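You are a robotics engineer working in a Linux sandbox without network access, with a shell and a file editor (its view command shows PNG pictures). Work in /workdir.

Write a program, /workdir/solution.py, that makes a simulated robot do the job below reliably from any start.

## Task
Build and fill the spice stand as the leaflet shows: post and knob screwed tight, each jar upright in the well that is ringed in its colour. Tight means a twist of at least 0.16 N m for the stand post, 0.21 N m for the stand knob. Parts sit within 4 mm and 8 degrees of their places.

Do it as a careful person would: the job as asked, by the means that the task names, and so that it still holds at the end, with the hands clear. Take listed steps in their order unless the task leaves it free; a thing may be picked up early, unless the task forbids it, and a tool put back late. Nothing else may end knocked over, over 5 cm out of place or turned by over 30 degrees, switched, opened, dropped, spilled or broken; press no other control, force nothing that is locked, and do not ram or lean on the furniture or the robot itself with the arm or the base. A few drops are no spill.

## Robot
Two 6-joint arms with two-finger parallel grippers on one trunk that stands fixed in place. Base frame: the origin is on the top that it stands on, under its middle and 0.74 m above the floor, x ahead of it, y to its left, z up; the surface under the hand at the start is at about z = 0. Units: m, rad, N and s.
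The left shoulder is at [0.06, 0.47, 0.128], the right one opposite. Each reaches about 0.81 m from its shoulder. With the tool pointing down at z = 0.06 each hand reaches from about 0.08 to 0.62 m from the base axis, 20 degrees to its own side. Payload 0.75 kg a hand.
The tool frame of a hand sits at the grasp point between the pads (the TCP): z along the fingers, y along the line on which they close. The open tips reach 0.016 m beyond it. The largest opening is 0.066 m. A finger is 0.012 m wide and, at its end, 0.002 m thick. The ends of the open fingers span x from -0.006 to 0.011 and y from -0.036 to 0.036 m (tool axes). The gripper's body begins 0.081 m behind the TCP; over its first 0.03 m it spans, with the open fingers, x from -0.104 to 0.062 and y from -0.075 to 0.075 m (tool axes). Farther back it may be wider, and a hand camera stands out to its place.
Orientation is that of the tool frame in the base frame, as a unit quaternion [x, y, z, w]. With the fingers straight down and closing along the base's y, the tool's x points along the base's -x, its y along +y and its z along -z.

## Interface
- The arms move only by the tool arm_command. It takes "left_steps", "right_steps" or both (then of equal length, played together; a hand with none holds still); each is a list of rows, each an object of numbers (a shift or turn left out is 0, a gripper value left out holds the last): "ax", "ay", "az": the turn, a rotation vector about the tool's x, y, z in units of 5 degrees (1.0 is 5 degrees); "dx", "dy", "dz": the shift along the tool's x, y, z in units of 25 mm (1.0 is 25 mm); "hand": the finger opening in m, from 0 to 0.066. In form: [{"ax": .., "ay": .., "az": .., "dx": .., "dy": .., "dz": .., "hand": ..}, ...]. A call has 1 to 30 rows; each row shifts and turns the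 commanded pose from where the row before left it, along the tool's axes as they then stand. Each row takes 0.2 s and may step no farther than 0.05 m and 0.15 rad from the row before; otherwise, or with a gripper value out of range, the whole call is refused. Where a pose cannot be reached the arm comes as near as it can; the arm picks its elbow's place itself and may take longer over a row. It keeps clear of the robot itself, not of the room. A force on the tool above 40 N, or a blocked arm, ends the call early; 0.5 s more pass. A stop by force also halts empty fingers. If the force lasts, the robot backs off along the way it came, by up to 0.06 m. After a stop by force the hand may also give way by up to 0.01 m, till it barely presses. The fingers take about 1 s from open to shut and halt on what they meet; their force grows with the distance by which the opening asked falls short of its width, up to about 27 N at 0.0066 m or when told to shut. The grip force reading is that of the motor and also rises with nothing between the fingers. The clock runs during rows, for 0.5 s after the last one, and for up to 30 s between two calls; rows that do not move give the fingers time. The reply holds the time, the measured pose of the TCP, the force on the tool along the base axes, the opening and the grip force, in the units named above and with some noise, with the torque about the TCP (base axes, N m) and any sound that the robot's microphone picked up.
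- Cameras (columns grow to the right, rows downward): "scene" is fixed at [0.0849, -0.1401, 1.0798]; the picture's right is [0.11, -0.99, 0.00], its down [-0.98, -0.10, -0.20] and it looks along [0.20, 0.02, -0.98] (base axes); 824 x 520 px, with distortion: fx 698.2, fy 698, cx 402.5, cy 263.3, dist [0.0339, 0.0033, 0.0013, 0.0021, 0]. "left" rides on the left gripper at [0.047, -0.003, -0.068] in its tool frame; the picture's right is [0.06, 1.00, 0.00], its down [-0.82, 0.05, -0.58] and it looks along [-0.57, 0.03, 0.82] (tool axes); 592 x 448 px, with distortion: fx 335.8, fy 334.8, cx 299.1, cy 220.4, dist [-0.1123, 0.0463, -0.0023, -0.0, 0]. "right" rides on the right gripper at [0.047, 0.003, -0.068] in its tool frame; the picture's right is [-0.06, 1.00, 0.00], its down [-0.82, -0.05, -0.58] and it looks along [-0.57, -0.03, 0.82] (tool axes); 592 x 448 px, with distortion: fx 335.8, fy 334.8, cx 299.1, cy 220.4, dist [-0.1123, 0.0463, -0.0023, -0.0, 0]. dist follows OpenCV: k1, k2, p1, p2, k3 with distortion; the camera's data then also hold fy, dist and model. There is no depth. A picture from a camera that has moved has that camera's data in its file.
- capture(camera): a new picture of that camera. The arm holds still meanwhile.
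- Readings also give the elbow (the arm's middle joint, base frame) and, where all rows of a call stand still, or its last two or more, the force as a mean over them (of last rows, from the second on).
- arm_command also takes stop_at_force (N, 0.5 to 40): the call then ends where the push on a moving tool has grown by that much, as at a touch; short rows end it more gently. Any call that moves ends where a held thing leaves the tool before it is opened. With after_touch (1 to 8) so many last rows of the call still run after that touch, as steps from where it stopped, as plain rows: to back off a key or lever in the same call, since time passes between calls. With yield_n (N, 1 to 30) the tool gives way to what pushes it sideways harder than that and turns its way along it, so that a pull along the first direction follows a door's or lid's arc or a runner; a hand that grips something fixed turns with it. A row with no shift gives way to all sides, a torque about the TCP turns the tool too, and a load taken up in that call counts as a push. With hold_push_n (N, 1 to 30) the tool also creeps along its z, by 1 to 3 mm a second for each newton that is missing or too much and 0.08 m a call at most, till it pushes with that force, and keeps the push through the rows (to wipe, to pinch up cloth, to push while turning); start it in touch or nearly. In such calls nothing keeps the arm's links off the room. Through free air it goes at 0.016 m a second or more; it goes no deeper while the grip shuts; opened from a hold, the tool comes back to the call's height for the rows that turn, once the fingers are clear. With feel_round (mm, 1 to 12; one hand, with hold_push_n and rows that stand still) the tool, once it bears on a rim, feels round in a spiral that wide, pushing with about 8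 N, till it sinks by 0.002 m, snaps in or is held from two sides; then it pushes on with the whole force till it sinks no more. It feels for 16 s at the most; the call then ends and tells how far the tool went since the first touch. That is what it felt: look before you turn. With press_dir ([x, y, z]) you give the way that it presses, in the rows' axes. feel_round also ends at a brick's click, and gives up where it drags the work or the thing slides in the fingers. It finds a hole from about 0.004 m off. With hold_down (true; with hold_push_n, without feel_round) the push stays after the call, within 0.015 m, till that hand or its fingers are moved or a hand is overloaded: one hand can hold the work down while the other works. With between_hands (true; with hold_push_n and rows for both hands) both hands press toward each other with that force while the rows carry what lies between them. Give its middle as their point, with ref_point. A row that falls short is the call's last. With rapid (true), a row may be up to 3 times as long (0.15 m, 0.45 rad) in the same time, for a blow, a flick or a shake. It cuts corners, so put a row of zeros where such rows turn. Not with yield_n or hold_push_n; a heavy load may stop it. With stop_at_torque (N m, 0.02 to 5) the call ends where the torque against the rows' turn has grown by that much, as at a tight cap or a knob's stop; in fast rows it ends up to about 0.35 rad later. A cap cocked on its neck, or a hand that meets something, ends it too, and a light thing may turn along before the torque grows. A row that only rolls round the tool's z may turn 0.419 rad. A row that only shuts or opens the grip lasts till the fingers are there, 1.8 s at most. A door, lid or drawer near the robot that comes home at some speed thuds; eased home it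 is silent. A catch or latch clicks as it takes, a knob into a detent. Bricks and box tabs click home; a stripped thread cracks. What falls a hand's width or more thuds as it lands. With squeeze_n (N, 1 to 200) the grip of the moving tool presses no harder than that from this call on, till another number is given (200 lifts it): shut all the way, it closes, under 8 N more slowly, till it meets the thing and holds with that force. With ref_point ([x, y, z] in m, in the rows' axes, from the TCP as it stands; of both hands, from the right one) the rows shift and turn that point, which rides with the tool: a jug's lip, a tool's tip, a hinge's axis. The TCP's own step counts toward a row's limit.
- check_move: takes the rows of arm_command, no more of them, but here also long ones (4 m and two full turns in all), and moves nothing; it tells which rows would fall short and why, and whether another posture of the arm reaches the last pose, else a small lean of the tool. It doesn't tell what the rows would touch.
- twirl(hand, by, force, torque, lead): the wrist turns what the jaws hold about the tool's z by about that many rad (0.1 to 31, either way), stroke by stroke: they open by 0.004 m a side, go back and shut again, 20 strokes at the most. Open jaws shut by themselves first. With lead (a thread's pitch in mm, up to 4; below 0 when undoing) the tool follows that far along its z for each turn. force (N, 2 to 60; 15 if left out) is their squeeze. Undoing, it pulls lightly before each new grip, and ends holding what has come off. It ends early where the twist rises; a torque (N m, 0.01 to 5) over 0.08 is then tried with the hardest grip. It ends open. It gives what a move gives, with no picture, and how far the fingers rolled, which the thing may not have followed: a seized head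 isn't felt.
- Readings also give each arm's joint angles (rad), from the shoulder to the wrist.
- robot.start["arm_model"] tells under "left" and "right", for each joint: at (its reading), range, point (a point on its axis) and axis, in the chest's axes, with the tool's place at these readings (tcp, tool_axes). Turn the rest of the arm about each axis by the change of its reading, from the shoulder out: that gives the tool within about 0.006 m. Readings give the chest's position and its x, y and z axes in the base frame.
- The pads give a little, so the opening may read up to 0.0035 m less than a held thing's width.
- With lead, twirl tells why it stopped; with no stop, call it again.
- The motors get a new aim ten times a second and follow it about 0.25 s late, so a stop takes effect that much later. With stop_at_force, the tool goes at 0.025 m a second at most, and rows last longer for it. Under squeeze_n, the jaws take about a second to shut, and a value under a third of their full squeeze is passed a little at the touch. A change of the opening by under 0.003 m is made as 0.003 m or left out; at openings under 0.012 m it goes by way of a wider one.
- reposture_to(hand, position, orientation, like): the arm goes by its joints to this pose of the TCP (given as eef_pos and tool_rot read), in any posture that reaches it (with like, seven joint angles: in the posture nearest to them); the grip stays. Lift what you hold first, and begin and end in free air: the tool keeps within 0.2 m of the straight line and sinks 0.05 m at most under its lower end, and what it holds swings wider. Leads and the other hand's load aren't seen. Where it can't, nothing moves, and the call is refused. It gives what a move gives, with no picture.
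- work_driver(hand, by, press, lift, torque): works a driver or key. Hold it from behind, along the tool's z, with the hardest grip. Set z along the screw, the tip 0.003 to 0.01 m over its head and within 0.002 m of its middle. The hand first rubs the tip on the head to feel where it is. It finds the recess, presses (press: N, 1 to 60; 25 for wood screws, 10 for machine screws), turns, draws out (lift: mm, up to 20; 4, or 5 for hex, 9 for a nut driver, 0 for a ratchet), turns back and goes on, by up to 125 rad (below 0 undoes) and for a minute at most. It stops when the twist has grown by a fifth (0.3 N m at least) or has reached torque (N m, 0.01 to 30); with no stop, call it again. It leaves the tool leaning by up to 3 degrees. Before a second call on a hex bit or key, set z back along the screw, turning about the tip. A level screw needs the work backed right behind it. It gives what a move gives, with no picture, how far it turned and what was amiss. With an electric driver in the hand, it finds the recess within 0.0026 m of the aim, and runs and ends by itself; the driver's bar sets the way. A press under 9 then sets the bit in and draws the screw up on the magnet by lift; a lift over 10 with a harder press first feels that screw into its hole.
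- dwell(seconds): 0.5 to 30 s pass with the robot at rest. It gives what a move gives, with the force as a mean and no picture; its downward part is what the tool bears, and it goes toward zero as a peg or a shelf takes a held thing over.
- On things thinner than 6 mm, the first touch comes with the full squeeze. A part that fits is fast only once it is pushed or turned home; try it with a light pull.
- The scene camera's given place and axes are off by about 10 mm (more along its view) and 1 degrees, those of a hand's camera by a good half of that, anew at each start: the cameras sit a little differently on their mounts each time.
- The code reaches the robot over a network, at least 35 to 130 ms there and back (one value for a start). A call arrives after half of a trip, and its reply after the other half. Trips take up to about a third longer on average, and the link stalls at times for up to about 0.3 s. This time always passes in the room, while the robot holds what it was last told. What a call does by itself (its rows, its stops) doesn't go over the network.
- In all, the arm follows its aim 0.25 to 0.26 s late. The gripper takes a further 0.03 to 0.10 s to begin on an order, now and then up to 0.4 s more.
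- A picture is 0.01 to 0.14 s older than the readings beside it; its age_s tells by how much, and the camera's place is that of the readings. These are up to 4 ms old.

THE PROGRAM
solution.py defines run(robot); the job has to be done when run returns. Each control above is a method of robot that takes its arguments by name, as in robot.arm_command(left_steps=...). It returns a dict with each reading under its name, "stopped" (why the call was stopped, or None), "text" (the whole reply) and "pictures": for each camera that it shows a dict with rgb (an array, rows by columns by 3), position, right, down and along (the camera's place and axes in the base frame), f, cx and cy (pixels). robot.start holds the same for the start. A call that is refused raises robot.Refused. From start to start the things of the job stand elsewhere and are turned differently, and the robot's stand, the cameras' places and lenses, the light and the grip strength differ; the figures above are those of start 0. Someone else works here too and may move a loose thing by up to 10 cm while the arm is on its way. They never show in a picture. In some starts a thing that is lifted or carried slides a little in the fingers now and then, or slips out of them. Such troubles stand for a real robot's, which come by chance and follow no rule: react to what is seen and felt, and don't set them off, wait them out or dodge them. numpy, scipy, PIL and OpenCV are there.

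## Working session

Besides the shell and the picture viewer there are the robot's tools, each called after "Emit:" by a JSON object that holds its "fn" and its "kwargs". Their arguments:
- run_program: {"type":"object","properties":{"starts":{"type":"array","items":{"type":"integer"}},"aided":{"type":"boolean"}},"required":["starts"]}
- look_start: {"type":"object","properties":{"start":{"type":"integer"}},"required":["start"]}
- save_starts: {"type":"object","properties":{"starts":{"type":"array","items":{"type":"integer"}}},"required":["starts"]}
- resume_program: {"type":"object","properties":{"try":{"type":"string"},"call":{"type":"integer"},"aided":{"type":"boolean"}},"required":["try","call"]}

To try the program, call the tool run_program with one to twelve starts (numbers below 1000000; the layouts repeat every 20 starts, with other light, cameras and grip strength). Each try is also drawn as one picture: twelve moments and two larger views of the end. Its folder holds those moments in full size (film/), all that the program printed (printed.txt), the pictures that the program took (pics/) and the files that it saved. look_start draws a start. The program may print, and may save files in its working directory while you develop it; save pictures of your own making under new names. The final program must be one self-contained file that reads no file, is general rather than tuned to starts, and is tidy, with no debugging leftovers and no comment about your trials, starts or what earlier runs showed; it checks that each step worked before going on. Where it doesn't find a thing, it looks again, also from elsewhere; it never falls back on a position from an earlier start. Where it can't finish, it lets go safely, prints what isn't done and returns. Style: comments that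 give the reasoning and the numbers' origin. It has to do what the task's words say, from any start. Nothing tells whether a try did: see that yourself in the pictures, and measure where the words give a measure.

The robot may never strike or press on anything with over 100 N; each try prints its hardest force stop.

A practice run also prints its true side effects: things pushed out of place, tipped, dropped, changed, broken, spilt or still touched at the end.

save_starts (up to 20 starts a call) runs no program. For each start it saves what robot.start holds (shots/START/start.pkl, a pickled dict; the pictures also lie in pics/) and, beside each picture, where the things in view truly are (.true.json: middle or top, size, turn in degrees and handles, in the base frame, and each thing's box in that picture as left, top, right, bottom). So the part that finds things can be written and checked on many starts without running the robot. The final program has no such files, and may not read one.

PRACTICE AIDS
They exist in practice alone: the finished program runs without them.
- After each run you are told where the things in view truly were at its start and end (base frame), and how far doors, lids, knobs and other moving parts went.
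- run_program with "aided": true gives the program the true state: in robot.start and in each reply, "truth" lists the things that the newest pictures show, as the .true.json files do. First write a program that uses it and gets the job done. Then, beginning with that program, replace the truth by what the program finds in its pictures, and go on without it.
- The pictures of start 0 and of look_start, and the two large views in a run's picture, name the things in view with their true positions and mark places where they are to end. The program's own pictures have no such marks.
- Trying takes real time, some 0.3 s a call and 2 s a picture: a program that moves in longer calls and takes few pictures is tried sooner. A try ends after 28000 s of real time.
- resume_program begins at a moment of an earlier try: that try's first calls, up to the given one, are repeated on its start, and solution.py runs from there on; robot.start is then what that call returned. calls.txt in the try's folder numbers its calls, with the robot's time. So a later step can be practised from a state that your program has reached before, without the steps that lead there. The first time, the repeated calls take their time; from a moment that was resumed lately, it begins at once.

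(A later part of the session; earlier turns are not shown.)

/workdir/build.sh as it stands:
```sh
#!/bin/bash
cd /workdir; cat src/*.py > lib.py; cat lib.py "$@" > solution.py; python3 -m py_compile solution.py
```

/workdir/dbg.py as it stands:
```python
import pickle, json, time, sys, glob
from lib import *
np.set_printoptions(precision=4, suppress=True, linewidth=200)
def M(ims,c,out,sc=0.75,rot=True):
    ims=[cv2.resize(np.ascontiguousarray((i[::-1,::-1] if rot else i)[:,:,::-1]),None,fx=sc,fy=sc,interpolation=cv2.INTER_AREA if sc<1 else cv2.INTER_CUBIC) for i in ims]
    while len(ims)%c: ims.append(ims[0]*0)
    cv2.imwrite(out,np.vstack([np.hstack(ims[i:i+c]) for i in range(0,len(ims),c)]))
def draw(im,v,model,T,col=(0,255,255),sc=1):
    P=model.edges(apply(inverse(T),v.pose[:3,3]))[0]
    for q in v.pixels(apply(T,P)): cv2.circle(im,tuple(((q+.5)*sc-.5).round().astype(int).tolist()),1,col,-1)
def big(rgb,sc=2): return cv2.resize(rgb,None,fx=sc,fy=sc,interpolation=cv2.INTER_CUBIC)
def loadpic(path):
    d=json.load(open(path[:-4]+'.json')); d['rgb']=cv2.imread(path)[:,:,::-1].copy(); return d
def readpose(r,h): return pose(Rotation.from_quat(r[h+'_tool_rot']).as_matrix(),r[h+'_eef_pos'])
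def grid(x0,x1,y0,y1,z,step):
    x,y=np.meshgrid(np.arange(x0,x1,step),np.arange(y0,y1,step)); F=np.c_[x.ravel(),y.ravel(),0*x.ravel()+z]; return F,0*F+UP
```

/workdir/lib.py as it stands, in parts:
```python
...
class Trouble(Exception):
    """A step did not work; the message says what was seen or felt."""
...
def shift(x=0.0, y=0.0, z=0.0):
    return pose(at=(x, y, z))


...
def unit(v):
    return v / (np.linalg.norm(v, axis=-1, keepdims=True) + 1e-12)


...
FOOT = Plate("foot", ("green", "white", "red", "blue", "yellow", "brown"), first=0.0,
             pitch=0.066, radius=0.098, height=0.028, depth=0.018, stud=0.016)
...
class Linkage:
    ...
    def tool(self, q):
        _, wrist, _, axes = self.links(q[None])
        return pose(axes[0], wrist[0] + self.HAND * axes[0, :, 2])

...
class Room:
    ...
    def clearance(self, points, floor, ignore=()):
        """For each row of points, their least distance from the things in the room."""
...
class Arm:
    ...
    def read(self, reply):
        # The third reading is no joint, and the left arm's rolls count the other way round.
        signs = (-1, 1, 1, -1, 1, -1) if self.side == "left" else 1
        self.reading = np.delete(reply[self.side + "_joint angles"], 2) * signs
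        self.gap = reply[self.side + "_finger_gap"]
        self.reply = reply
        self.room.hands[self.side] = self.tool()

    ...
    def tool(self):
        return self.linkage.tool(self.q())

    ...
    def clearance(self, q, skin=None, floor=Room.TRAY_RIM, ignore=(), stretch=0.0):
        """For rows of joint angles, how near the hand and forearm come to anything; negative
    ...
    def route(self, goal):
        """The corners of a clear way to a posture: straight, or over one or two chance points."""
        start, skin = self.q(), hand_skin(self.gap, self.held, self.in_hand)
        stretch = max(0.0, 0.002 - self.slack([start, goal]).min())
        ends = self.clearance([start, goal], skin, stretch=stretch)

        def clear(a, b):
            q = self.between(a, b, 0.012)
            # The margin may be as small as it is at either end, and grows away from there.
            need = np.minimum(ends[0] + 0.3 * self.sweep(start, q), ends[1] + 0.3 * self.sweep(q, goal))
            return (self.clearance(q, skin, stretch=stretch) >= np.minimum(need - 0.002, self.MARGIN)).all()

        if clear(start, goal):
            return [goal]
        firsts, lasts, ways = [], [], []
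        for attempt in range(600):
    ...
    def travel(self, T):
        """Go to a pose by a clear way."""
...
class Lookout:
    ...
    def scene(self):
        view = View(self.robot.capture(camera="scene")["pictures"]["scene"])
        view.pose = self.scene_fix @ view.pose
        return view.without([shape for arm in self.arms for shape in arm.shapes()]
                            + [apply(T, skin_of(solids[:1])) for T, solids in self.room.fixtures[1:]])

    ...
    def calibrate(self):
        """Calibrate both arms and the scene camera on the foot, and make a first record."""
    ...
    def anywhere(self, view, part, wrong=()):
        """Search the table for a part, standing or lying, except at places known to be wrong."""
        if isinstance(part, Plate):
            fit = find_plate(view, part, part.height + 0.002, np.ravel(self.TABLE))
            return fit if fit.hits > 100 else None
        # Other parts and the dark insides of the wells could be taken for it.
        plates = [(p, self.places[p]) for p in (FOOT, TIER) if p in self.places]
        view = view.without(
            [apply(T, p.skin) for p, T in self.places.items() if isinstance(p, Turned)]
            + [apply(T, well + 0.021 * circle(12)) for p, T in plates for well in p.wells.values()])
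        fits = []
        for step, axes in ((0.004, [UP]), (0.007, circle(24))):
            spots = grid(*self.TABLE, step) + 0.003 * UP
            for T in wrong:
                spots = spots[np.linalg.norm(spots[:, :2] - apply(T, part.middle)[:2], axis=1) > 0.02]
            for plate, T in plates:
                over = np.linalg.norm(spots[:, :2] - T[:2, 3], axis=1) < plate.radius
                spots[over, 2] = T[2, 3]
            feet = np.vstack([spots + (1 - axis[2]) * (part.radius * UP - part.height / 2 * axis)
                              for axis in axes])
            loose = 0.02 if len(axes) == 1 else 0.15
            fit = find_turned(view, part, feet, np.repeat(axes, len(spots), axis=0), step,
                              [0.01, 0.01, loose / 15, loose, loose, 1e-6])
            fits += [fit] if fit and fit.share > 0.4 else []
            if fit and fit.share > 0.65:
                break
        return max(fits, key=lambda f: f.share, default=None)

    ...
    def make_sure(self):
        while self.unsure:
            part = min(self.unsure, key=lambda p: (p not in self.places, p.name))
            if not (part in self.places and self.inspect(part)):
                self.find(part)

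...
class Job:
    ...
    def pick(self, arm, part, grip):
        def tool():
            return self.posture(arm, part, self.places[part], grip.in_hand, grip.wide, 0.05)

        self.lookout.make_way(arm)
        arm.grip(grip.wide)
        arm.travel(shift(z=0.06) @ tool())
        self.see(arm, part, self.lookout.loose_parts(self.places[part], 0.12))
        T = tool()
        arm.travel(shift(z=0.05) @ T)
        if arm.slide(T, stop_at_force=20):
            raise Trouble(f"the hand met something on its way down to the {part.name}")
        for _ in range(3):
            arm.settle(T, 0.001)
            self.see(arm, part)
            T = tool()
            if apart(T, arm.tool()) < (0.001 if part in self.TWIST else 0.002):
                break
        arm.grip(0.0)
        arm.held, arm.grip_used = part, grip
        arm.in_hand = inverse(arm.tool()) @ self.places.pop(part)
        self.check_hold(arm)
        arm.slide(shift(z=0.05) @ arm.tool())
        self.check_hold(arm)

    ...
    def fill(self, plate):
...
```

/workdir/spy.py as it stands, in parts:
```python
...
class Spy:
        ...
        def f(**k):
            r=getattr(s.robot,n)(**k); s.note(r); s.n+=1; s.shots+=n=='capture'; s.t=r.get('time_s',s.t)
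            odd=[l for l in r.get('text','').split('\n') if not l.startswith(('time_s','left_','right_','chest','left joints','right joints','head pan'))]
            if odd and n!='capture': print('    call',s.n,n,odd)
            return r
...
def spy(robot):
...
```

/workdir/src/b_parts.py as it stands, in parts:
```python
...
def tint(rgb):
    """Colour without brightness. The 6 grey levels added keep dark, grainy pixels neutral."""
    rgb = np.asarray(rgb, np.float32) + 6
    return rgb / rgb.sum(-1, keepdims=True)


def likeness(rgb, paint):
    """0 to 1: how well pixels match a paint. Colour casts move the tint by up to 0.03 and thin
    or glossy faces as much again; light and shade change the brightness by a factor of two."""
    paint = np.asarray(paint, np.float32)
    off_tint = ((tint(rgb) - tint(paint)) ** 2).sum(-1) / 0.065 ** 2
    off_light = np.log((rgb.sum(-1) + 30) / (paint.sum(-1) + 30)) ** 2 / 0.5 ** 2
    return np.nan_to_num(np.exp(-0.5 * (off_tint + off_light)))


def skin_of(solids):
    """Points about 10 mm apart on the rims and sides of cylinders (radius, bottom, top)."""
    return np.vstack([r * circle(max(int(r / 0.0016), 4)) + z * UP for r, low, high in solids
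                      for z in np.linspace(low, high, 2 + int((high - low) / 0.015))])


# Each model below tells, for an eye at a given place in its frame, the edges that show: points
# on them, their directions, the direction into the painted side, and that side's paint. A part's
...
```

View /workdir/tmp/a.png

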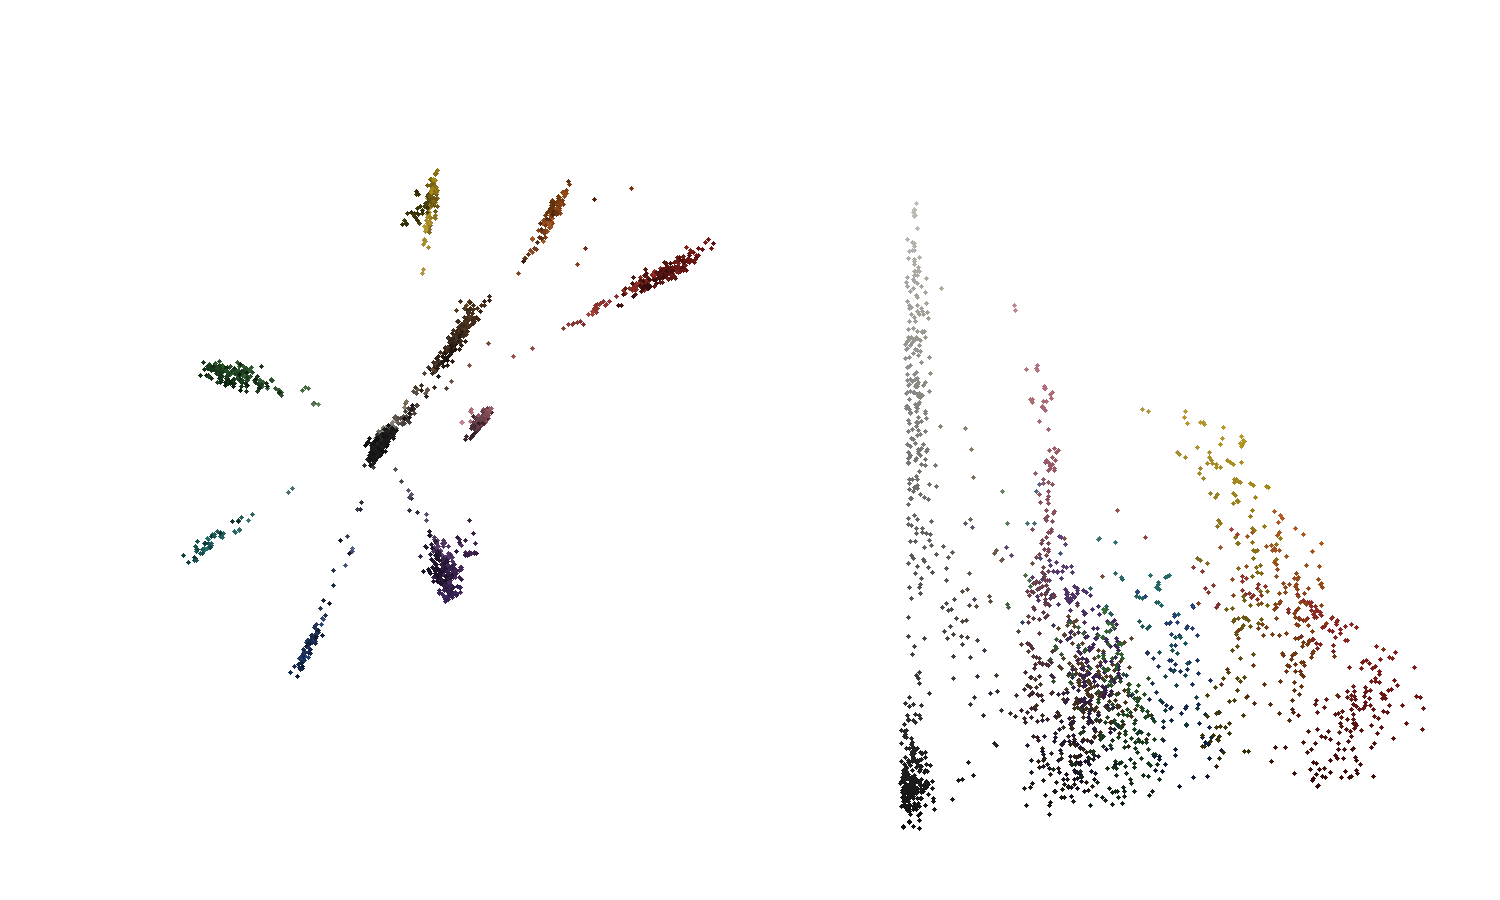

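```bash
cd /workdir && python3 - <<'EOF'
s=open('src/b_parts.py').read()
a=s.index('def likeness'); b=s.index('def skin_of')
s=s[:a]+'''def likeness(rgb, paint):
    """0 to 1: how well pixels match a paint. Colour casts move the tint by about 0.03; a sheen
    takes up to half of its strength but leaves the hue; sides are half as bright as tops."""
    paint = np.asarray(paint, np.float32)
    hue, off = tint(paint) - 1 / 3, tint(rgb) - tint(paint)
    strength = np.linalg.norm(hue, axis=-1)
    stronger = (off * unit(hue)).sum(-1)
    aside = (off * off).sum(-1) - stronger ** 2
    allowed = 0.035 + strength * np.where(stronger > 0, 0.1, 0.25)
    light = np.log((rgb.sum(-1) + 30) / (paint.sum(-1) + 30))
    light = light - np.clip(light, -0.6, 0.25)
    return np.nan_to_num(np.exp(-0.5 * (aside / 0.035 ** 2 + (stronger / allowed) ** 2
                                        + (light / 0.35) ** 2)))


'''+s[b:]
open('src/b_parts.py','w').write(s)
EOF
./build.sh; python3 t13.py | cut -c1-330; python3 -c "
from dbg import *
L=lambda s,n: cv2.imread(sorted(glob.glob(f'runs/011_start{s}/pics/*scene.png'))[n])[:,:,::-1]
M([L(0,2),L(16,2)],2,'tmp/a.png',1,False)"
```

```text
0 206 [-3. -2.  9.] 5.5 green:4/0.84/0.58 white:9/0.76/0.70 red:3/0.79/0.70 blue:6/0.90/0.82 yellow:5/0.85/0.72 brown:2/0.80/0.75 pink:5/0.77/0.77 orange:7/0.87/0.71 purple:3/0.89/0.65 black:4/0.86/0.75 teal:7/0.92/0.77 post:4/0.90/0.73 knob:384/0.60/0.86
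1 170 [ 14.  -7. -28.] 5.6 green:2/0.83/0.68 white:7/0.74/0.86 red:2/0.77/0.77 blue:4/0.83/0.64 yellow:4/0.85/0.76 brown:1/0.93/0.71 pink:3/0.83/0.68 orange:4/0.92/0.87 purple:1/0.82/0.38 black:2/0.95/0.54 teal:4/0.83/0.62 post:2/0.87/0.65 knob:484/0.61/0.49
2 147 [ 18.  14. -12.] 5.8 green:5/0.86/0.75 white:8/0.76/0.94 red:6/0.78/0.76 blue:7/0.76/0.75 yellow:7/0.75/0.84 brown:3/0.77/0.83 pink:7/0.78/0.89 orange:6/0.78/0.84 purple:2/0.79/0.75 black:4/0.92/0.92 teal:9/0.60/0.74 post:267/0.38/0.63 knob:5/0.83/0.76
3 134 [-17.  -1.   9.] 5.9 green:1/0.85/0.77 white:5/0.89/0.91 red:2/0.82/0.78 blue:1/0.84/0.74 yellow:2/0.76/0.79 brown:0/0.81/0.84 pink:2/0.76/0.87 orange:1/0.77/0.79 purple:1/0.84/0.73 black:1/0.92/0.95 teal:2/0.73/0.82 post:1/0.95/0.90 knob:317/0.77/0.99
4 278 [  1. -19.   3.] 5.5 green:2/0.73/0.66 white:2/0.82/0.75 red:2/0.84/0.75 blue:4/0.87/0.80 yellow:3/0.79/0.66 brown:3/0.76/0.75 pink:2/0.74/0.81 orange:3/0.79/0.74 purple:2/0.85/0.65 black:2/0.89/0.82 teal:5/0.19/0.41 post:2/0.96/0.86 knob:2/0.87/0.74
5 169 [ -5. -16.   3.] 6.2 green:1/0.89/0.78 white:6/0.72/0.99 red:1/0.84/0.80 blue:2/0.89/0.70 yellow:1/0.83/0.84 brown:1/0.77/0.86 pink:1/0.68/0.85 orange:1/0.81/0.82 purple:1/0.82/0.62 black:1/0.92/0.84 teal:2/0.62/0.54 post:1/0.93/0.86 knob:452/0.51/0.84
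6 115 [ 18. -15. -18.] 5.5 green:4/0.80/0.68 white:9/0.72/0.90 red:4/0.46/0.56 blue:6/0.83/0.64 yellow:6/0.83/0.78 brown:3/0.86/0.80 pink:6/0.80/0.71 orange:7/0.88/0.86 purple:3/0.81/0.42 black:4/0.97/0.61 teal:7/0.81/0.74 post:3/0.88/0.71 knob:-1/0.52/0.59
7 155 [  8. -22. -31.] 6.1 green:2/0.86/0.83 white:6/0.70/0.97 red:1/0.66/0.74 blue:6/0.85/0.74 yellow:5/0.83/0.83 brown:0/0.89/0.83 pink:4/0.83/0.89 orange:5/0.82/0.82 purple:1/0.92/0.73 black:1/0.92/0.88 teal:6/0.89/0.85 post:286/0.59/0.53 knob:-1/0.65/0.94
8 128 [14. 12. 12.] 6.4 green:7/0.92/0.67 white:10/0.65/0.81 red:7/0.86/0.81 blue:11/0.86/0.78 yellow:10/0.84/0.78 brown:5/0.92/0.84 pink:10/0.74/0.84 orange:11/0.89/0.83 purple:6/0.94/0.79 black:7/0.96/0.84 teal:12/0.76/0.73 post:3/0.87/0.91 knob:3/0.95/0.85
9 124 [ 14. -16. -10.] 6.4 green:5/0.80/0.58 white:9/0.81/0.68 red:5/0.61/0.58 blue:6/0.91/0.79 yellow:6/0.83/0.68 brown:3/0.80/0.75 pink:5/0.78/0.77 orange:7/0.86/0.71 purple:14/0.23/0.38 black:3/0.85/0.79 teal:7/0.78/0.76 post:3/0.94/0.79 knob:458/0.59/0.83
10 170 [-17. -18. -10.] 6.0 green:2/0.83/0.77 white:5/0.86/0.98 red:1/0.81/0.82 blue:1/0.90/0.67 yellow:1/0.80/0.83 brown:2/0.83/0.83 pink:1/0.73/0.82 orange:2/0.77/0.84 purple:2/0.91/0.57 black:2/0.91/0.80 teal:0/0.83/0.77 post:1/0.82/0.84 knob:469/0.65/0.77
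11 126 [22.  4. -4.] 5.8 green:2/0.83/0.80 white:6/0.79/0.98 red:20/0.27/0.31 blue:2/0.83/0.64 yellow:1/0.83/0.83 brown:1/0.88/0.82 pink:1/0.87/0.86 orange:2/0.82/0.85 purple:1/0.90/0.66 black:1/0.94/0.85 teal:1/0.70/0.78 post:2/0.88/0.87 knob:-1/0.71/0.83
12 186 [-19.  25.  24.] 5.8 green:2/0.86/0.77 white:3/0.65/0.96 red:2/0.84/0.81 blue:4/0.86/0.66 yellow:3/0.86/0.76 brown:1/0.92/0.72 pink:4/0.80/0.75 orange:4/0.89/0.83 purple:2/0.86/0.56 black:2/0.93/0.75 teal:5/0.83/0.72 post:1/0.54/0.68 knob:455/0.60/0.79
13 215 [-16.  -2.   5.] 5.6 green:1/0.78/0.74 white:1/0.96/0.94 red:0/0.89/0.76 blue:2/0.76/0.73 yellow:2/0.77/0.86 brown:1/0.74/0.81 pink:2/0.80/0.89 orange:2/0.83/0.79 purple:6/0.71/0.74 black:1/0.87/0.93 teal:2/0.67/0.83 post:1/0.96/0.90 knob:1/0.91/0.73
14 186 [-0.  1. -1.] 5.7 green:3/0.72/0.71 white:4/0.92/0.98 red:2/0.83/0.79 blue:6/0.79/0.58 yellow:4/0.71/0.81 brown:3/0.76/0.83 pink:5/0.85/0.78 orange:6/0.86/0.80 purple:2/0.77/0.55 black:4/0.91/0.81 teal:9/0.59/0.75 post:489/0.49/0.68 knob:3/0.90/0.58
15 184 [ 19. -15.   9.] 5.7 green:4/0.83/0.78 white:2/0.80/0.89 red:3/0.80/0.79 blue:7/0.90/0.76 yellow:5/0.61/0.51 brown:4/0.80/0.81 pink:6/0.73/0.89 orange:7/0.88/0.78 purple:4/0.80/0.71 black:5/0.95/0.94 teal:7/0.67/0.77 post:2/0.54/0.77 knob:4/0.90/0.80
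16 133 [26.  1.  1.] 5.5 green:3/0.81/0.78 white:8/0.85/0.92 red:4/0.83/0.78 blue:4/0.71/0.70 yellow:355/0.65/0.36 brown:2/0.84/0.82 pink:4/0.72/0.87 orange:4/0.80/0.81 purple:2/0.75/0.72 black:3/0.95/0.94 teal:- post:1/0.84/0.88 knob:2/0.80/0.84
17 222 [ 12. -12.  -6.] 4.6 green:4/0.85/0.81 white:19/0.69/0.89 red:4/0.80/0.82 blue:5/0.73/0.66 yellow:5/0.73/0.73 brown:3/0.89/0.75 pink:5/0.81/0.80 orange:5/0.92/0.84 purple:3/0.85/0.62 black:4/0.92/0.75 teal:5/0.76/0.71 post:1/0.88/0.82 knob:472/0.55/0.76
18 185 [  9. -14.  18.] 5.6 green:9/0.86/0.76 white:15/0.82/0.97 red:7/0.82/0.84 blue:12/0.84/0.71 yellow:10/0.85/0.84 brown:6/0.92/0.86 pink:11/0.80/0.85 orange:12/0.87/0.87 purple:6/0.86/0.58 black:9/0.95/0.78 teal:12/0.81/0.82 post:6/0.62/0.70 knob:-1/0.74/0.79
19 187 [ 8. 14.  3.] 5.5 green:1/0.91/0.79 white:3/0.98/0.97 red:2/0.87/0.77 blue:2/0.74/0.61 yellow:2/0.77/0.83 brown:0/0.85/0.82 pink:2/0.77/0.84 orange:1/0.79/0.79 purple:1/0.73/0.64 black:0/0.84/0.89 teal:2/0.64/0.80 post:1/0.95/0.88 knob:0/1.00/0.64
```

View /workdir/tmp/a.png

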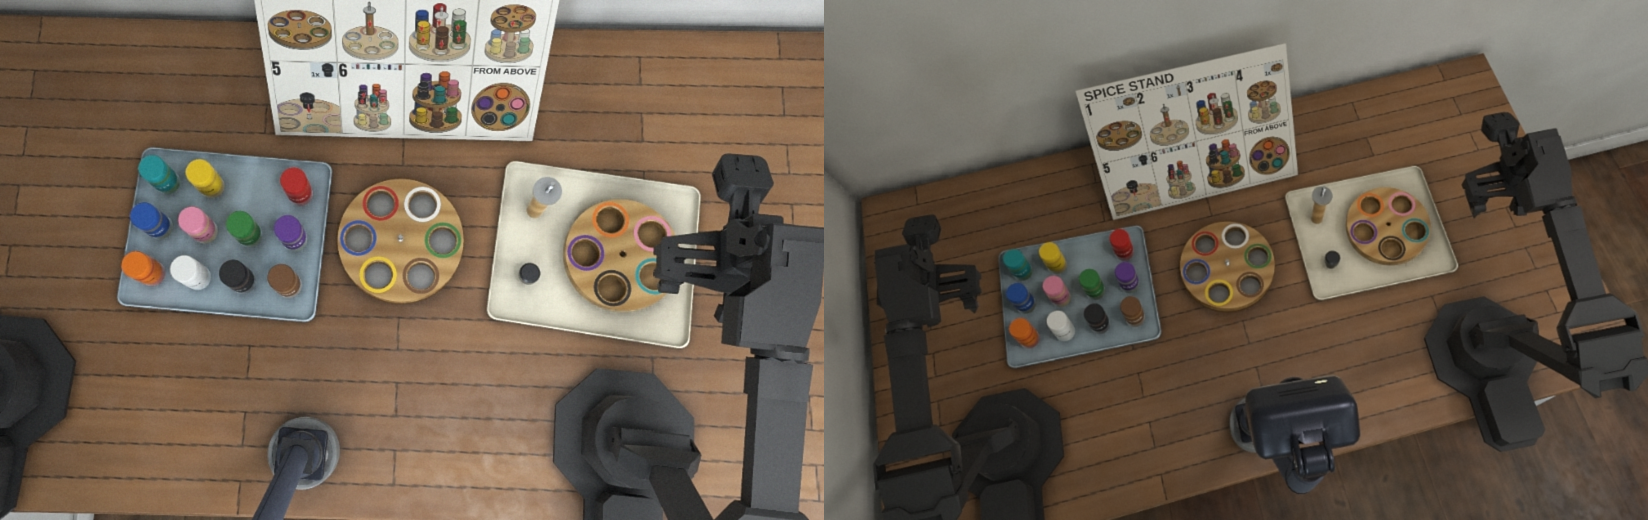

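```bash
cd /workdir && cat > ed.py <<'EOF'
def sub(path, old, new):
    path='/workdir/src/'+[f for f in __import__('os').listdir('/workdir/src') if f.startswith(path)][0] if '/' not in path else path
    s=open(path).read(); assert s.count(old)==1,(path,old,s.count(old)); open(path,'w').write(s.replace(old,new))
def cut(path, a, b, new):
    path='/workdir/src/'+[f for f in __import__('os').listdir('/workdir/src') if f.startswith(path)][0]
    s=open(path).read(); i=s.index(a); j=s.index(b,i) if b else len(s); open(path,'w').write(s[:i]+new+s[j:])
EOF
python3 - <<'EOF'
from ed import *
sub('g','return fit if fit.hits > 100 else None','return fit if fit.hits > 60 else None')
sub('i','arm.travel(shift(z=0.06) @ tool())','arm.travel(tool() @ shift(z=-0.075))')
sub('f','''        ends = self.clearance([start, goal], skin, stretch=stretch)
''','''        ends = self.clearance([start, goal], skin, stretch=stretch)
        if ends[1] < 0.002:
            raise Trouble(f"the {self.side} hand has no room where it is to go")
''')
EOF
cat > x4.py <<'EOF'
def run(robot):
    robot=spy(robot); job=Job(robot)
    see=job.see
    def see2(arm,part,others=()):
        try: see(arm,part,others)
        except Trouble as t: print('IGNORED',t); job.lookout.unsure.clear()
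    job.see=see2
    try:
        job.lookout.calibrate(); job.lookout.make_sure()
        job.fill(FOOT)
    except Exception: traceback.print_exc(file=__import__('sys').stdout)
EOF
./build.sh spy.py x4.py
```

```text
(no output)
```

Emit:
{"fn": "run_program", "kwargs": {"starts": [0,4,16,7], "aided": true}}

```text
start 0: the program ran to its end; ended at 126 s after 64 calls; force stops 0; side effects: none; picture: runs/012_start0/film.png
truly, at the start (base frame, m): spice stand foot middle [0.332, -0.112, 0.022], turned -86.0 degrees; spice tier middle [0.34, -0.457, 0.014], turned -69.0 degrees; green oregano jar middle [0.322, 0.128, 0.042], turned -6.0 degrees; white sea salt jar middle [0.247, 0.2, 0.042], turned 1.0 degrees; red paprika jar middle [0.397, 0.056, 0.042], turned 8.0 degrees; blue thyme jar middle [0.322, 0.272, 0.042], turned 15.0 degrees; yellow mustard jar middle [0.397, 0.2, 0.042], turned -6.0 degrees; brown cumin jar middle [0.247, 0.056, 0.042], turned 1.0 degrees; orange cayenne jar middle [0.247, 0.272, 0.042], turned 8.0 degrees; purple sage jar middle [0.322, 0.056, 0.042], turned 15.0 degrees; black allspice jar middle [0.247, 0.128, 0.042], turned -6.0 degrees; teal parsley jar middle [0.397, 0.272, 0.042], turned 1.0 degrees; pink ginger jar middle [0.322, 0.2, 0.042], turned 8.0 degrees; stand post middle [0.404, -0.321, 0.074], turned -94.0 degrees; stand knob middle [0.294, -0.314, 0.023], turned -94.0 degrees; pale blue jar tray middle [0.322, 0.164, 0.006], turned -90.0 degrees
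truly, at the end (base frame, m): spice stand foot middle [0.332, -0.112, 0.022], turned -86.0 degrees; spice tier middle [0.34, -0.457, 0.014], turned -69.0 degrees; green oregano jar middle [0.327, 0.128, 0.042], turned -11.0 degrees; white sea salt jar middle [0.247, 0.2, 0.042], turned 1.0 degrees; blue thyme jar middle [0.322, 0.272, 0.042], turned 15.0 degrees; yellow mustard jar middle [0.397, 0.2, 0.042], turned -6.0 degrees; brown cumin jar middle [0.247, 0.056, 0.042], turned 1.0 degrees; orange cayenne jar middle [0.247, 0.272, 0.042], turned 8.0 degrees; purple sage jar middle [0.322, 0.056, 0.042], turned 15.0 degrees; black allspice jar middle [0.247, 0.128, 0.042], turned -6.0 degrees; teal parsley jar middle [0.397, 0.272, 0.042], turned 1.0 degrees; pink ginger jar middle [0.322, 0.2, 0.042], turned 8.0 degrees; stand post middle [0.404, -0.321, 0.074], turned -94.0 degrees; stand knob middle [0.294, -0.314, 0.023], turned -94.0 degrees; pale blue jar tray middle [0.322, 0.164, 0.006], turned -90.0 degrees; spice leaflet middle [0.604, -0.095, 0.133], turned -86.0 degrees

start 4: the program ran to its end; ended at 292 s after 234 calls; force stops 0; side effects: jar salt is still touched; jar salt does not stay where it was left; picture: runs/012_start4/film.png
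truly, at the start (base frame, m): spice stand foot middle [0.332, -0.062, 0.022], turned -86.0 degrees; spice tier middle [0.33, -0.396, 0.014], turned -63.0 degrees; green oregano jar middle [0.34, 0.226, 0.042], turned -4.0 degrees; white sea salt jar middle [0.262, 0.295, 0.042], turned 3.0 degrees; red paprika jar middle [0.418, 0.158, 0.042], turned 10.0 degrees; blue thyme jar middle [0.334, 0.37, 0.042], turned 17.0 degrees; yellow mustard jar middle [0.412, 0.302, 0.042], turned -4.0 degrees; brown cumin jar middle [0.268, 0.151, 0.042], turned 3.0 degrees; orange cayenne jar middle [0.259, 0.367, 0.042], turned 10.0 degrees; purple sage jar middle [0.343, 0.155, 0.042], turned 17.0 degrees; black allspice jar middle [0.265, 0.223, 0.042], turned -4.0 degrees; teal parsley jar middle [0.408, 0.374, 0.042], turned 3.0 degrees; pink ginger jar middle [0.337, 0.298, 0.042], turned 10.0 degrees; stand post middle [0.38, -0.254, 0.074], turned -88.0 degrees; stand knob middle [0.27, -0.258, 0.023], turned -88.0 degrees; cream parts tray middle [0.329, -0.356, 0.01], turned -88.0 degrees
truly, at the end (base frame, m): spice stand foot middle [0.332, -0.062, 0.022], turned -86.0 degrees; spice tier middle [0.33, -0.396, 0.014], turned -63.0 degrees; green oregano jar middle [0.336, -0.128, 0.048], turned 42.0 degrees; white sea salt jar middle [0.39, -0.091, 0.086], turned 18.0 degrees; red paprika jar middle [0.418, 0.158, 0.042], turned 10.0 degrees; blue thyme jar middle [0.334, 0.37, 0.042], turned 17.0 degrees; yellow mustard jar middle [0.412, 0.302, 0.042], turned -4.0 degrees; brown cumin jar middle [0.278, -0.099, 0.048], turned -12.0 degrees; black allspice jar middle [0.265, 0.223, 0.042], turned -4.0 degrees; teal parsley jar middle [0.408, 0.374, 0.042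], turned 3.0 degrees; pink ginger jar middle [0.337, 0.298, 0.042], turned 10.0 degrees; stand post middle [0.38, -0.254, 0.074], turned -88.0 degrees; stand knob middle [0.27, -0.258, 0.023], turned -88.0 degrees; spice leaflet middle [0.598, -0.022, 0.133], turned -90.0 degrees; cream parts tray middle [0.329, -0.356, 0.01], turned -88.0 degrees; pale blue jar tray middle [0.338, 0.262, 0.006], turned -88.0 degrees

start 16: the program ran to its end; ended at 84 s after 45 calls; force stops 0; side effects: none; picture: runs/012_start16/film.png
truly, at the start (base frame, m): spice stand foot middle [0.332, -0.012, 0.022], turned -86.0 degrees; spice tier middle [0.354, -0.366, 0.014], turned -64.0 degrees; green oregano jar middle [0.337, 0.267, 0.042], turned -6.0 degrees; white sea salt jar middle [0.262, 0.339, 0.042], turned 1.0 degrees; red paprika jar middle [0.412, 0.196, 0.042], turned 8.0 degrees; blue thyme jar middle [0.336, 0.411, 0.042], turned 15.0 degrees; yellow mustard jar middle [0.412, 0.34, 0.042], turned -6.0 degrees; brown cumin jar middle [0.262, 0.195, 0.042], turned 1.0 degrees; orange cayenne jar middle [0.261, 0.411, 0.042], turned 8.0 degrees; purple sage jar middle [0.337, 0.195, 0.042], turned 15.0 degrees; black allspice jar middle [0.262, 0.267, 0.042], turned -6.0 degrees; teal parsley jar middle [0.411, 0.412, 0.042], turned 1.0 degrees; pink ginger jar middle [0.337, 0.339, 0.042], turned 8.0 degrees; stand post middle [0.407, -0.225, 0.074], turned -89.0 degrees; stand knob middle [0.297, -0.227, 0.023], turned -89.0 degrees; pale blue jar tray middle [0.337, 0.303, 0.006], turned -90.0 degrees
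truly, at the end (base frame, m): spice stand foot middle [0.332, -0.012, 0.022], turned -86.0 degrees; spice tier middle [0.354, -0.366, 0.014], turned -64.0 degrees; green oregano jar middle [0.337, 0.267, 0.042], turned -6.0 degrees; white sea salt jar middle [0.262, 0.339, 0.042], turned 1.0 degrees; red paprika jar middle [0.412, 0.196, 0.042], turned 8.0 degrees; blue thyme jar middle [0.336, 0.411, 0.042], turned 15.0 degrees; yellow mustard jar middle [0.412, 0.34, 0.042], turned -6.0 degrees; brown cumin jar middle [0.262, 0.195, 0.042], turned 1.0 degrees; orange cayenne jar middle [0.261, 0.411, 0.042], turned 8.0 degrees; purple sage jar middle [0.337, 0.195, 0.042], turned 15.0 degrees; black allspice jar middle [0.262, 0.267, 0.042], turned -6.0 degrees; teal parsley jar middle [0.411, 0.412, 0.042], turned 1.0 degrees; pink ginger jar middle [0.337, 0.339, 0.042], turned 8.0 degrees; stand post middle [0.407, -0.225, 0.074], turned -89.0 degrees; stand knob middle [0.297, -0.227, 0.023], turned -89.0 degrees; pale blue jar tray middle [0.337, 0.303, 0.006], turned -90.0 degrees

start 7: the program ran to its end; ended at 352 s after 253 calls; force stops 0; side effects: jar salt is still touched; picture: runs/012_start7/film.png
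truly, at the start (base frame, m): spice stand foot middle [0.332, -0.112, 0.022], turned -86.0 degrees; spice tier middle [0.338, -0.443, 0.014], turned -59.0 degrees; green oregano jar middle [0.334, 0.129, 0.042], turned -6.0 degrees; white sea salt jar middle [0.259, 0.201, 0.042], turned 1.0 degrees; red paprika jar middle [0.409, 0.057, 0.042], turned 8.0 degrees; blue thyme jar middle [0.334, 0.273, 0.042], turned 15.0 degrees; yellow mustard jar middle [0.409, 0.201, 0.042], turned -6.0 degrees; brown cumin jar middle [0.259, 0.057, 0.042], turned 1.0 degrees; orange cayenne jar middle [0.259, 0.273, 0.042], turned 8.0 degrees; purple sage jar middle [0.334, 0.057, 0.042], turned 15.0 degrees; black allspice jar middle [0.259, 0.129, 0.042], turned -6.0 degrees; teal parsley jar middle [0.409, 0.273, 0.042], turned 1.0 degrees; pink ginger jar middle [0.334, 0.201, 0.042], turned 8.0 degrees; stand post middle [0.377, -0.298, 0.074], turned -84.0 degrees; spice leaflet middle [0.603, -0.048, 0.133], turned -88.0 degrees; pale blue jar tray middle [0.334, 0.165, 0.006], turned -90.0 degrees
truly, at the end (base frame, m): spice stand foot middle [0.332, -0.112, 0.022], turned -86.0 degrees; spice tier middle [0.338, -0.443, 0.014], turned -59.0 degrees; green oregano jar middle [0.336, -0.178, 0.048], turned -51.0 degrees; white sea salt jar middle [0.391, -0.141, 0.076], turned 16.0 degrees; red paprika jar middle [0.409, 0.057, 0.042], turned 8.0 degrees; blue thyme jar middle [0.334, 0.273, 0.042], turned 15.0 degrees; yellow mustard jar middle [0.409, 0.201, 0.042], turned -6.0 degrees; brown cumin jar middle [0.278, -0.149, 0.048], turned -24.0 degrees; orange cayenne jar middle [0.259, 0.273, 0.042], turned 8.0 degrees; purple sage jar middle [0.334, 0.057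, 0.042], turned 15.0 degrees; black allspice jar middle [0.259, 0.129, 0.042], turned -6.0 degrees; teal parsley jar middle [0.409, 0.273, 0.042], turned 1.0 degrees; pink ginger jar middle [0.334, 0.201, 0.042], turned 8.0 degrees; stand post middle [0.377, -0.298, 0.074], turned -84.0 degrees; stand knob middle [0.268, -0.31, 0.023], turned -84.0 degrees; spice leaflet middle [0.603, -0.048, 0.133], turned -88.0 degrees
```

```bash
cd /workdir; for s in 0 16; do tail -n 22 runs/012_start$s/log.txt | cut -c1-200; done; sed -n '/pick/,$p' runs/012_start4/log.txt | grep -v "shown 0.00" | cut -c1-170 | grep -v '^   *\(~\|File\|r=f\)' | head -120
```

```text
      56 near brown jar shown 0.08 NONE
      56 near black jar shown 0.98 114 0.92 p0.70 err [ 3 -2  1] tilt 0.1/0
      56 near green jar shown 0.91 99 0.87 p0.55 err [ 3 -3  0] tilt 0.3/0
      56 near red jar shown 0.13 NONE
      62 near green jar shown 0.67 67 0.84 p0.40 err [ 3 -3  0] tilt 0.2/0
    call 64 arm_command ['stopped in row 9 (right hand): the held thing left the tool; the commanded pose is now the measured one']
Traceback (most recent call last):
  File "solution.py", line 1598, in run
    job.fill(FOOT)
    ~~~~~~~~^^^^^^
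  File "solution.py", line 1512, in fill
    self.pick(move[1], jar, move[2])
    ~~~~~~~~~^^^^^^^^^^^^^^^^^^^^^^^
  File "solution.py", line 1554, in g
    r=f(self,*a,**k)
  File "solution.py", line 1354, in pick
    self.check_hold(arm)
    ~~~~~~~~~~~~~~~^^^^^
  File "solution.py", line 1359, in check_hold
    raise Trouble(f"the fingers stand {arm.gap * 1000:.0f} mm apart: "
<run_path>.Trouble: the fingers stand 0 mm apart: they don't hold the green jar
[0 t0 cpu0] calibrate
      6 anywhere foot 203 0.70 err [-26  -2  -1] tilt 1.3/0 yaw -86.3/-86.0
Traceback (most recent call last):
  File "solution.py", line 1597, in run
    job.lookout.calibrate(); job.lookout.make_sure()
    ~~~~~~~~~~~~~~~~~~~~~^^
  File "solution.py", line 1554, in g
    r=f(self,*a,**k)
  File "solution.py", line 1057, in calibrate
    sightings = {arm: self.sight_foot(arm) for arm in self.arms}
                      ~~~~~~~~~~~~~~~^^^^^
  File "solution.py", line 1035, in sight_foot
    raise Trouble(f"the {arm.side} camera doesn't show its fingers clearly")
<run_path>.Trouble: the right camera doesn't show its fingers clearly
[53 t101 cpu11] pick left green jar tilt30
      56 near purple jar shown 0.72 68 0.76 p0.59 err [ 7 -1  1] tilt 0.4/0
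      56 near pink jar shown 0.17 NONE
      56 near white jar shown 0.32 33 0.87 p0.92 err [ 8 -2  1] tilt 0.4/0
      56 near brown jar shown 0.84 65 0.70 p0.61 err [ 8 -1  0] tilt 0.2/0
      56 near black jar shown 0.87 97 0.86 p0.73 err [ 8 -1  1] tilt 0.2/0
      56 near green jar shown 0.95 104 0.87 p0.56 err [8 0 1] tilt 0.1/0
      56 near red jar shown 0.72 83 0.87 p0.72 err [ 7 -2  0] tilt 0.6/0
      66 near green jar shown 0.86 91 0.86 p0.36 err [8 0 0] tilt 0.1/0
[68 t121 cpu12] put_jar left
      72 held [31.1 -1.3 56.7] [-0.502  0.024 -0.865] gap 0.0388 err [ 5 -2  0] tilt 1.3/1
      72 near foot shown 0.12 34 1.00 p0.00 err [ 6 -2  0] tilt 0.1/0 yaw -86.9/-86.0
    72 sight off [ 0.6  1.  47.2] 1.4 deg F [-5.0, 11.4, -1.7]
      82 held [31.1 -1.3 56.7] [-0.501  0.023 -0.865] gap 0.0388 err [ 5 -1  0] tilt 0.9/1
      82 near foot shown 0.20 56 0.98 p0.00 err [ 6 -2  0] tilt 0.1/0 yaw -86.6/-86.0
    82 sight off [-1.6  4.1 21.8] 1.0 deg F [-2.9, 6.7, -1.7]
      92 held [31.  -1.3 56.7] [-0.501  0.023 -0.865] gap 0.0388 err [ 5 -1 -1] tilt 1.1/1
      92 near foot shown 0.14 39 1.00 p0.00 err [ 6 -2  0] tilt 0.1/0 yaw -86.6/-86.0
    92 sight off [ 2.5 -3.  32.3] 1.1 deg F [7.0, -14.2, 0.0]
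      102 held [31.  -1.3 56.7] [-0.501  0.023 -0.865] gap 0.0388 err [ 5 -2  0] tilt 0.5/0
      102 near foot shown 0.18 50 1.00 p0.00 err [ 5 -2  0] tilt 0.1/0 yaw -86.6/-86.0
    102 sight off [ 1.7  1.4 22.9] 0.3 deg F [-2.7, 8.3, -1.3]
      112 held [31.  -1.3 56.7] [-0.501  0.022 -0.865] gap 0.0388 err [ 5 -1 -1] tilt 0.2/0
      112 near foot shown 0.17 47 1.00 p0.00 err [ 6 -2  0] tilt 0.1/0 yaw -86.7/-86.0
    112 sight off [-0.7 -1.6 25.2] 0.3 deg F [5.5, -11.5, -0.7]
      122 held [31.  -1.2 56.7] [-0.501  0.022 -0.865] gap 0.0388 err [ 5 -1 -1] tilt 0.3/0
      122 near foot shown 0.19 52 1.00 p0.00 err [ 6 -2  0] tilt 0.1/0 yaw -86.7/-86.0
    122 sight off [-0.9  0.7 20.4] 0.3 deg F [-2.5, 6.3, -1.5]
    call 123 arm_command ["stopped in row 4 (left hand): the force on the tool changed by as much as was asked; the commanded pose now lies on the row's line, as far alon
      124 held [36.1 -1.3 58. ] [-0.62   0.024 -0.784] gap 0.0388 err [ 6 -4 -4] tilt 7.5/3
      124 near foot shown 0.17 50 1.00 p0.00 err [ 5 -2  0] tilt 0.1/0 yaw -86.6/-86.0
    124 sight off [-0.9  0.7 11.9] 7.5 deg F [-4.0, 9.3, -3.1]
      129 held [36.8 -1.4 59.3] [-0.643  0.027 -0.766] gap 0.0388 err [ 7 -6 -6] tilt 2.6/3
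      129 near foot shown 0.11 30 1.00 p0.00 err [ 6 -2  0] tilt 0.1/0 yaw -86.8/-86.0
    129 sight off [-0.9  0.8 39.3] 2.5 deg F [5.1, -11.9, -0.7]
      137 held [36.7 -1.2 58.9] [-0.64   0.022 -0.768] gap 0.0388 err [ 8 -5 -6] tilt 0.3/6
      137 near foot shown 0.15 41 1.00 p0.00 err [ 6 -2  0] tilt 0.1/0 yaw -86.7/-86.0
    137 sight off [ 0.4  0.4 23.3] 0.3 deg F [0.6, 0.5, 0.6]
      139 held [37.6 -1.3 60. ] [-0.663  0.024 -0.748] gap 0.0388 err [ 8 -6 -7] tilt 1.8/6
      139 near foot shown 0.24 64 0.96 p0.00 err [ 6 -2  0] tilt 0.1/0 yaw -86.6/-86.0
    139 sight off [ 0.2 -0.2 -2.6] 1.9 deg F [1.3, -2.9, 3.0]
      142 near foot shown 0.09 24 1.00 p0.00 err [ 6 -2  0] tilt 0.0/0 yaw -86.8/-86.0
      142 near green jar shown 0.77 80 0.82 p0.71 err [ 5 -2  0] tilt 0.5/0
    SEATED green jar ([0.336, -0.128, 0.048], 0) ([0.332, -0.062, 0.022], -86.0)
[142 t184 cpu13] pick left brown jar tilt20
      145 near purple jar shown 0.85 99 0.91 p0.65 err [ 6 -1  1] tilt 0.2/0
      145 near brown jar shown 1.00 112 0.88 p0.81 err [7 0 1] tilt 0.2/0
      145 near black jar shown 0.17 NONE
      154 near brown jar shown 1.00 112 0.90 p0.79 err [6 0 1] tilt 0.1/0
[156 t203 cpu14] put_jar left
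      158 held [23.4 -0.  60. ] [-0.344 -0.    -0.939] gap 0.0388 err [ 6 -1  0] tilt 0.4/0
      158 near foot shown 0.25 68 0.99 p0.00 err [ 6 -2  0] tilt 0.1/0 yaw -86.7/-86.0
    158 sight off [-1.2  1.  45.9] 0.5 deg F [-4.2, 11.1, -3.6]
      168 held [23.4 -0.  60. ] [-0.344 -0.    -0.939] gap 0.0388 err [6 0 0] tilt 0.4/0
      168 near foot shown 0.22 63 1.00 p0.00 err [ 6 -2  0] tilt 0.1/0 yaw -86.7/-86.0
    168 sight off [ 0.1 -1.5 24.4] 0.3 deg F [-2.1, 4.8, -0.4]
      178 held [23.4 -0.  60. ] [-0.344  0.    -0.939] gap 0.0388 err [ 5 -1  0] tilt 0.5/1
      178 near foot shown 0.22 63 1.00 p0.00 err [ 6 -2  0] tilt 0.1/0 yaw -86.7/-86.0
    178 sight off [ 0.5 -2.  25.8] 0.4 deg F [-0.4, -1.5, -4.9]
      187 held [23.4 -0.  60. ] [-0.344 -0.    -0.939] gap 0.0388 err [ 6 -1  0] tilt 0.3/0
      187 near foot shown 0.23 65 0.98 p0.00 err [ 6 -2  0] tilt 0.1/0 yaw -86.7/-86.0
    187 sight off [ 0.4  0.3 23.9] 0.2 deg F [-3.9, 10.4, -2.2]
      189 held [23.7  0.1 59.8] [-0.348 -0.001 -0.937] gap 0.0388 err [5 0 0] tilt 0.5/0
      189 near foot shown 0.23 64 1.00 p0.00 err [ 6 -1  0] tilt 0.1/0 yaw -86.7/-86.0
    189 sight off [0.9 0.7 0.1] 0.6 deg F [1.6, -1.8, 9.1]
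      192 near foot shown 0.24 67 1.00 p0.00 err [ 6 -2  0] tilt 0.1/0 yaw -86.6/-86.0
      192 near brown jar shown 0.89 94 0.86 p0.87 err [6 0 1] tilt 0.6/0
    SEATED brown jar ([0.278, -0.099, 0.048], 0) ([0.332, -0.062, 0.022], -86.0)
[192 t236 cpu14] pick left white jar tilt30
      196 near blue jar shown 0.86 90 0.94 p0.69 err [ 8 -4  1] tilt 0.3/0
      196 near pink jar shown 0.86 101 0.92 p0.87 err [ 7 -4  1] tilt 0.0/0
      196 near white jar shown 0.93 78 0.67 p0.91 err [ 8 -4  1] tilt 0.2/0
      196 near black jar shown 0.18 NONE
      196 near orange jar shown 0.72 87 0.95 p0.84 err [ 8 -4  1] tilt 0.4/0
      200 near white jar shown 0.85 74 0.72 p0.84 err [7 0 1] tilt 0.1/0
      202 near white jar shown 0.79 65 0.69 p0.85 err [7 0 1] tilt 0.2/0
[204 t261 cpu15] put_jar left
      208 held [32.1 -0.6 56.8] [-0.507  0.01  -0.862] gap 0.0388 err [ 6 -1  0] tilt 0.8/1
      208 near foot shown 0.09 24 0.96 p0.00 err [ 6 -2  0] tilt 0.1/0 yaw -86.7/-86.0
    208 sight off [ 0.5  0.4 46. ] 0.8 deg F [-6.8, 10.1, -2.3]
      214 held [39.1 -0.8 71.6] [-0.479  0.013 -0.878] gap 0.0388 err [  5  -1 -16] tilt 1.7/0
      214 near foot shown 0.16 43 0.98 p0.00 err [ 6 -2  0] tilt 0.1/0 yaw -86.6/-86.0
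    214 sight off [-0.4 -1.8  7.5] 1.7 deg F [-5.9, 10.5, -2.8]
      224 held [38.7 -0.7 72.5] [-0.462  0.008 -0.887] gap 0.0388 err [  5  -1 -17] tilt 0.6/2
      224 near foot shown 0.09 25 1.00 p0.00 err [ 6 -2  0] tilt 0.1/0 yaw -86.6/-86.0
    224 sight off [ 0.6  2.2 19.8] 0.5 deg F [-2.7, 5.9, -1.2]
Traceback (most recent call last):
<run_path>.Trouble: the white jar is not seen in the fingers
```

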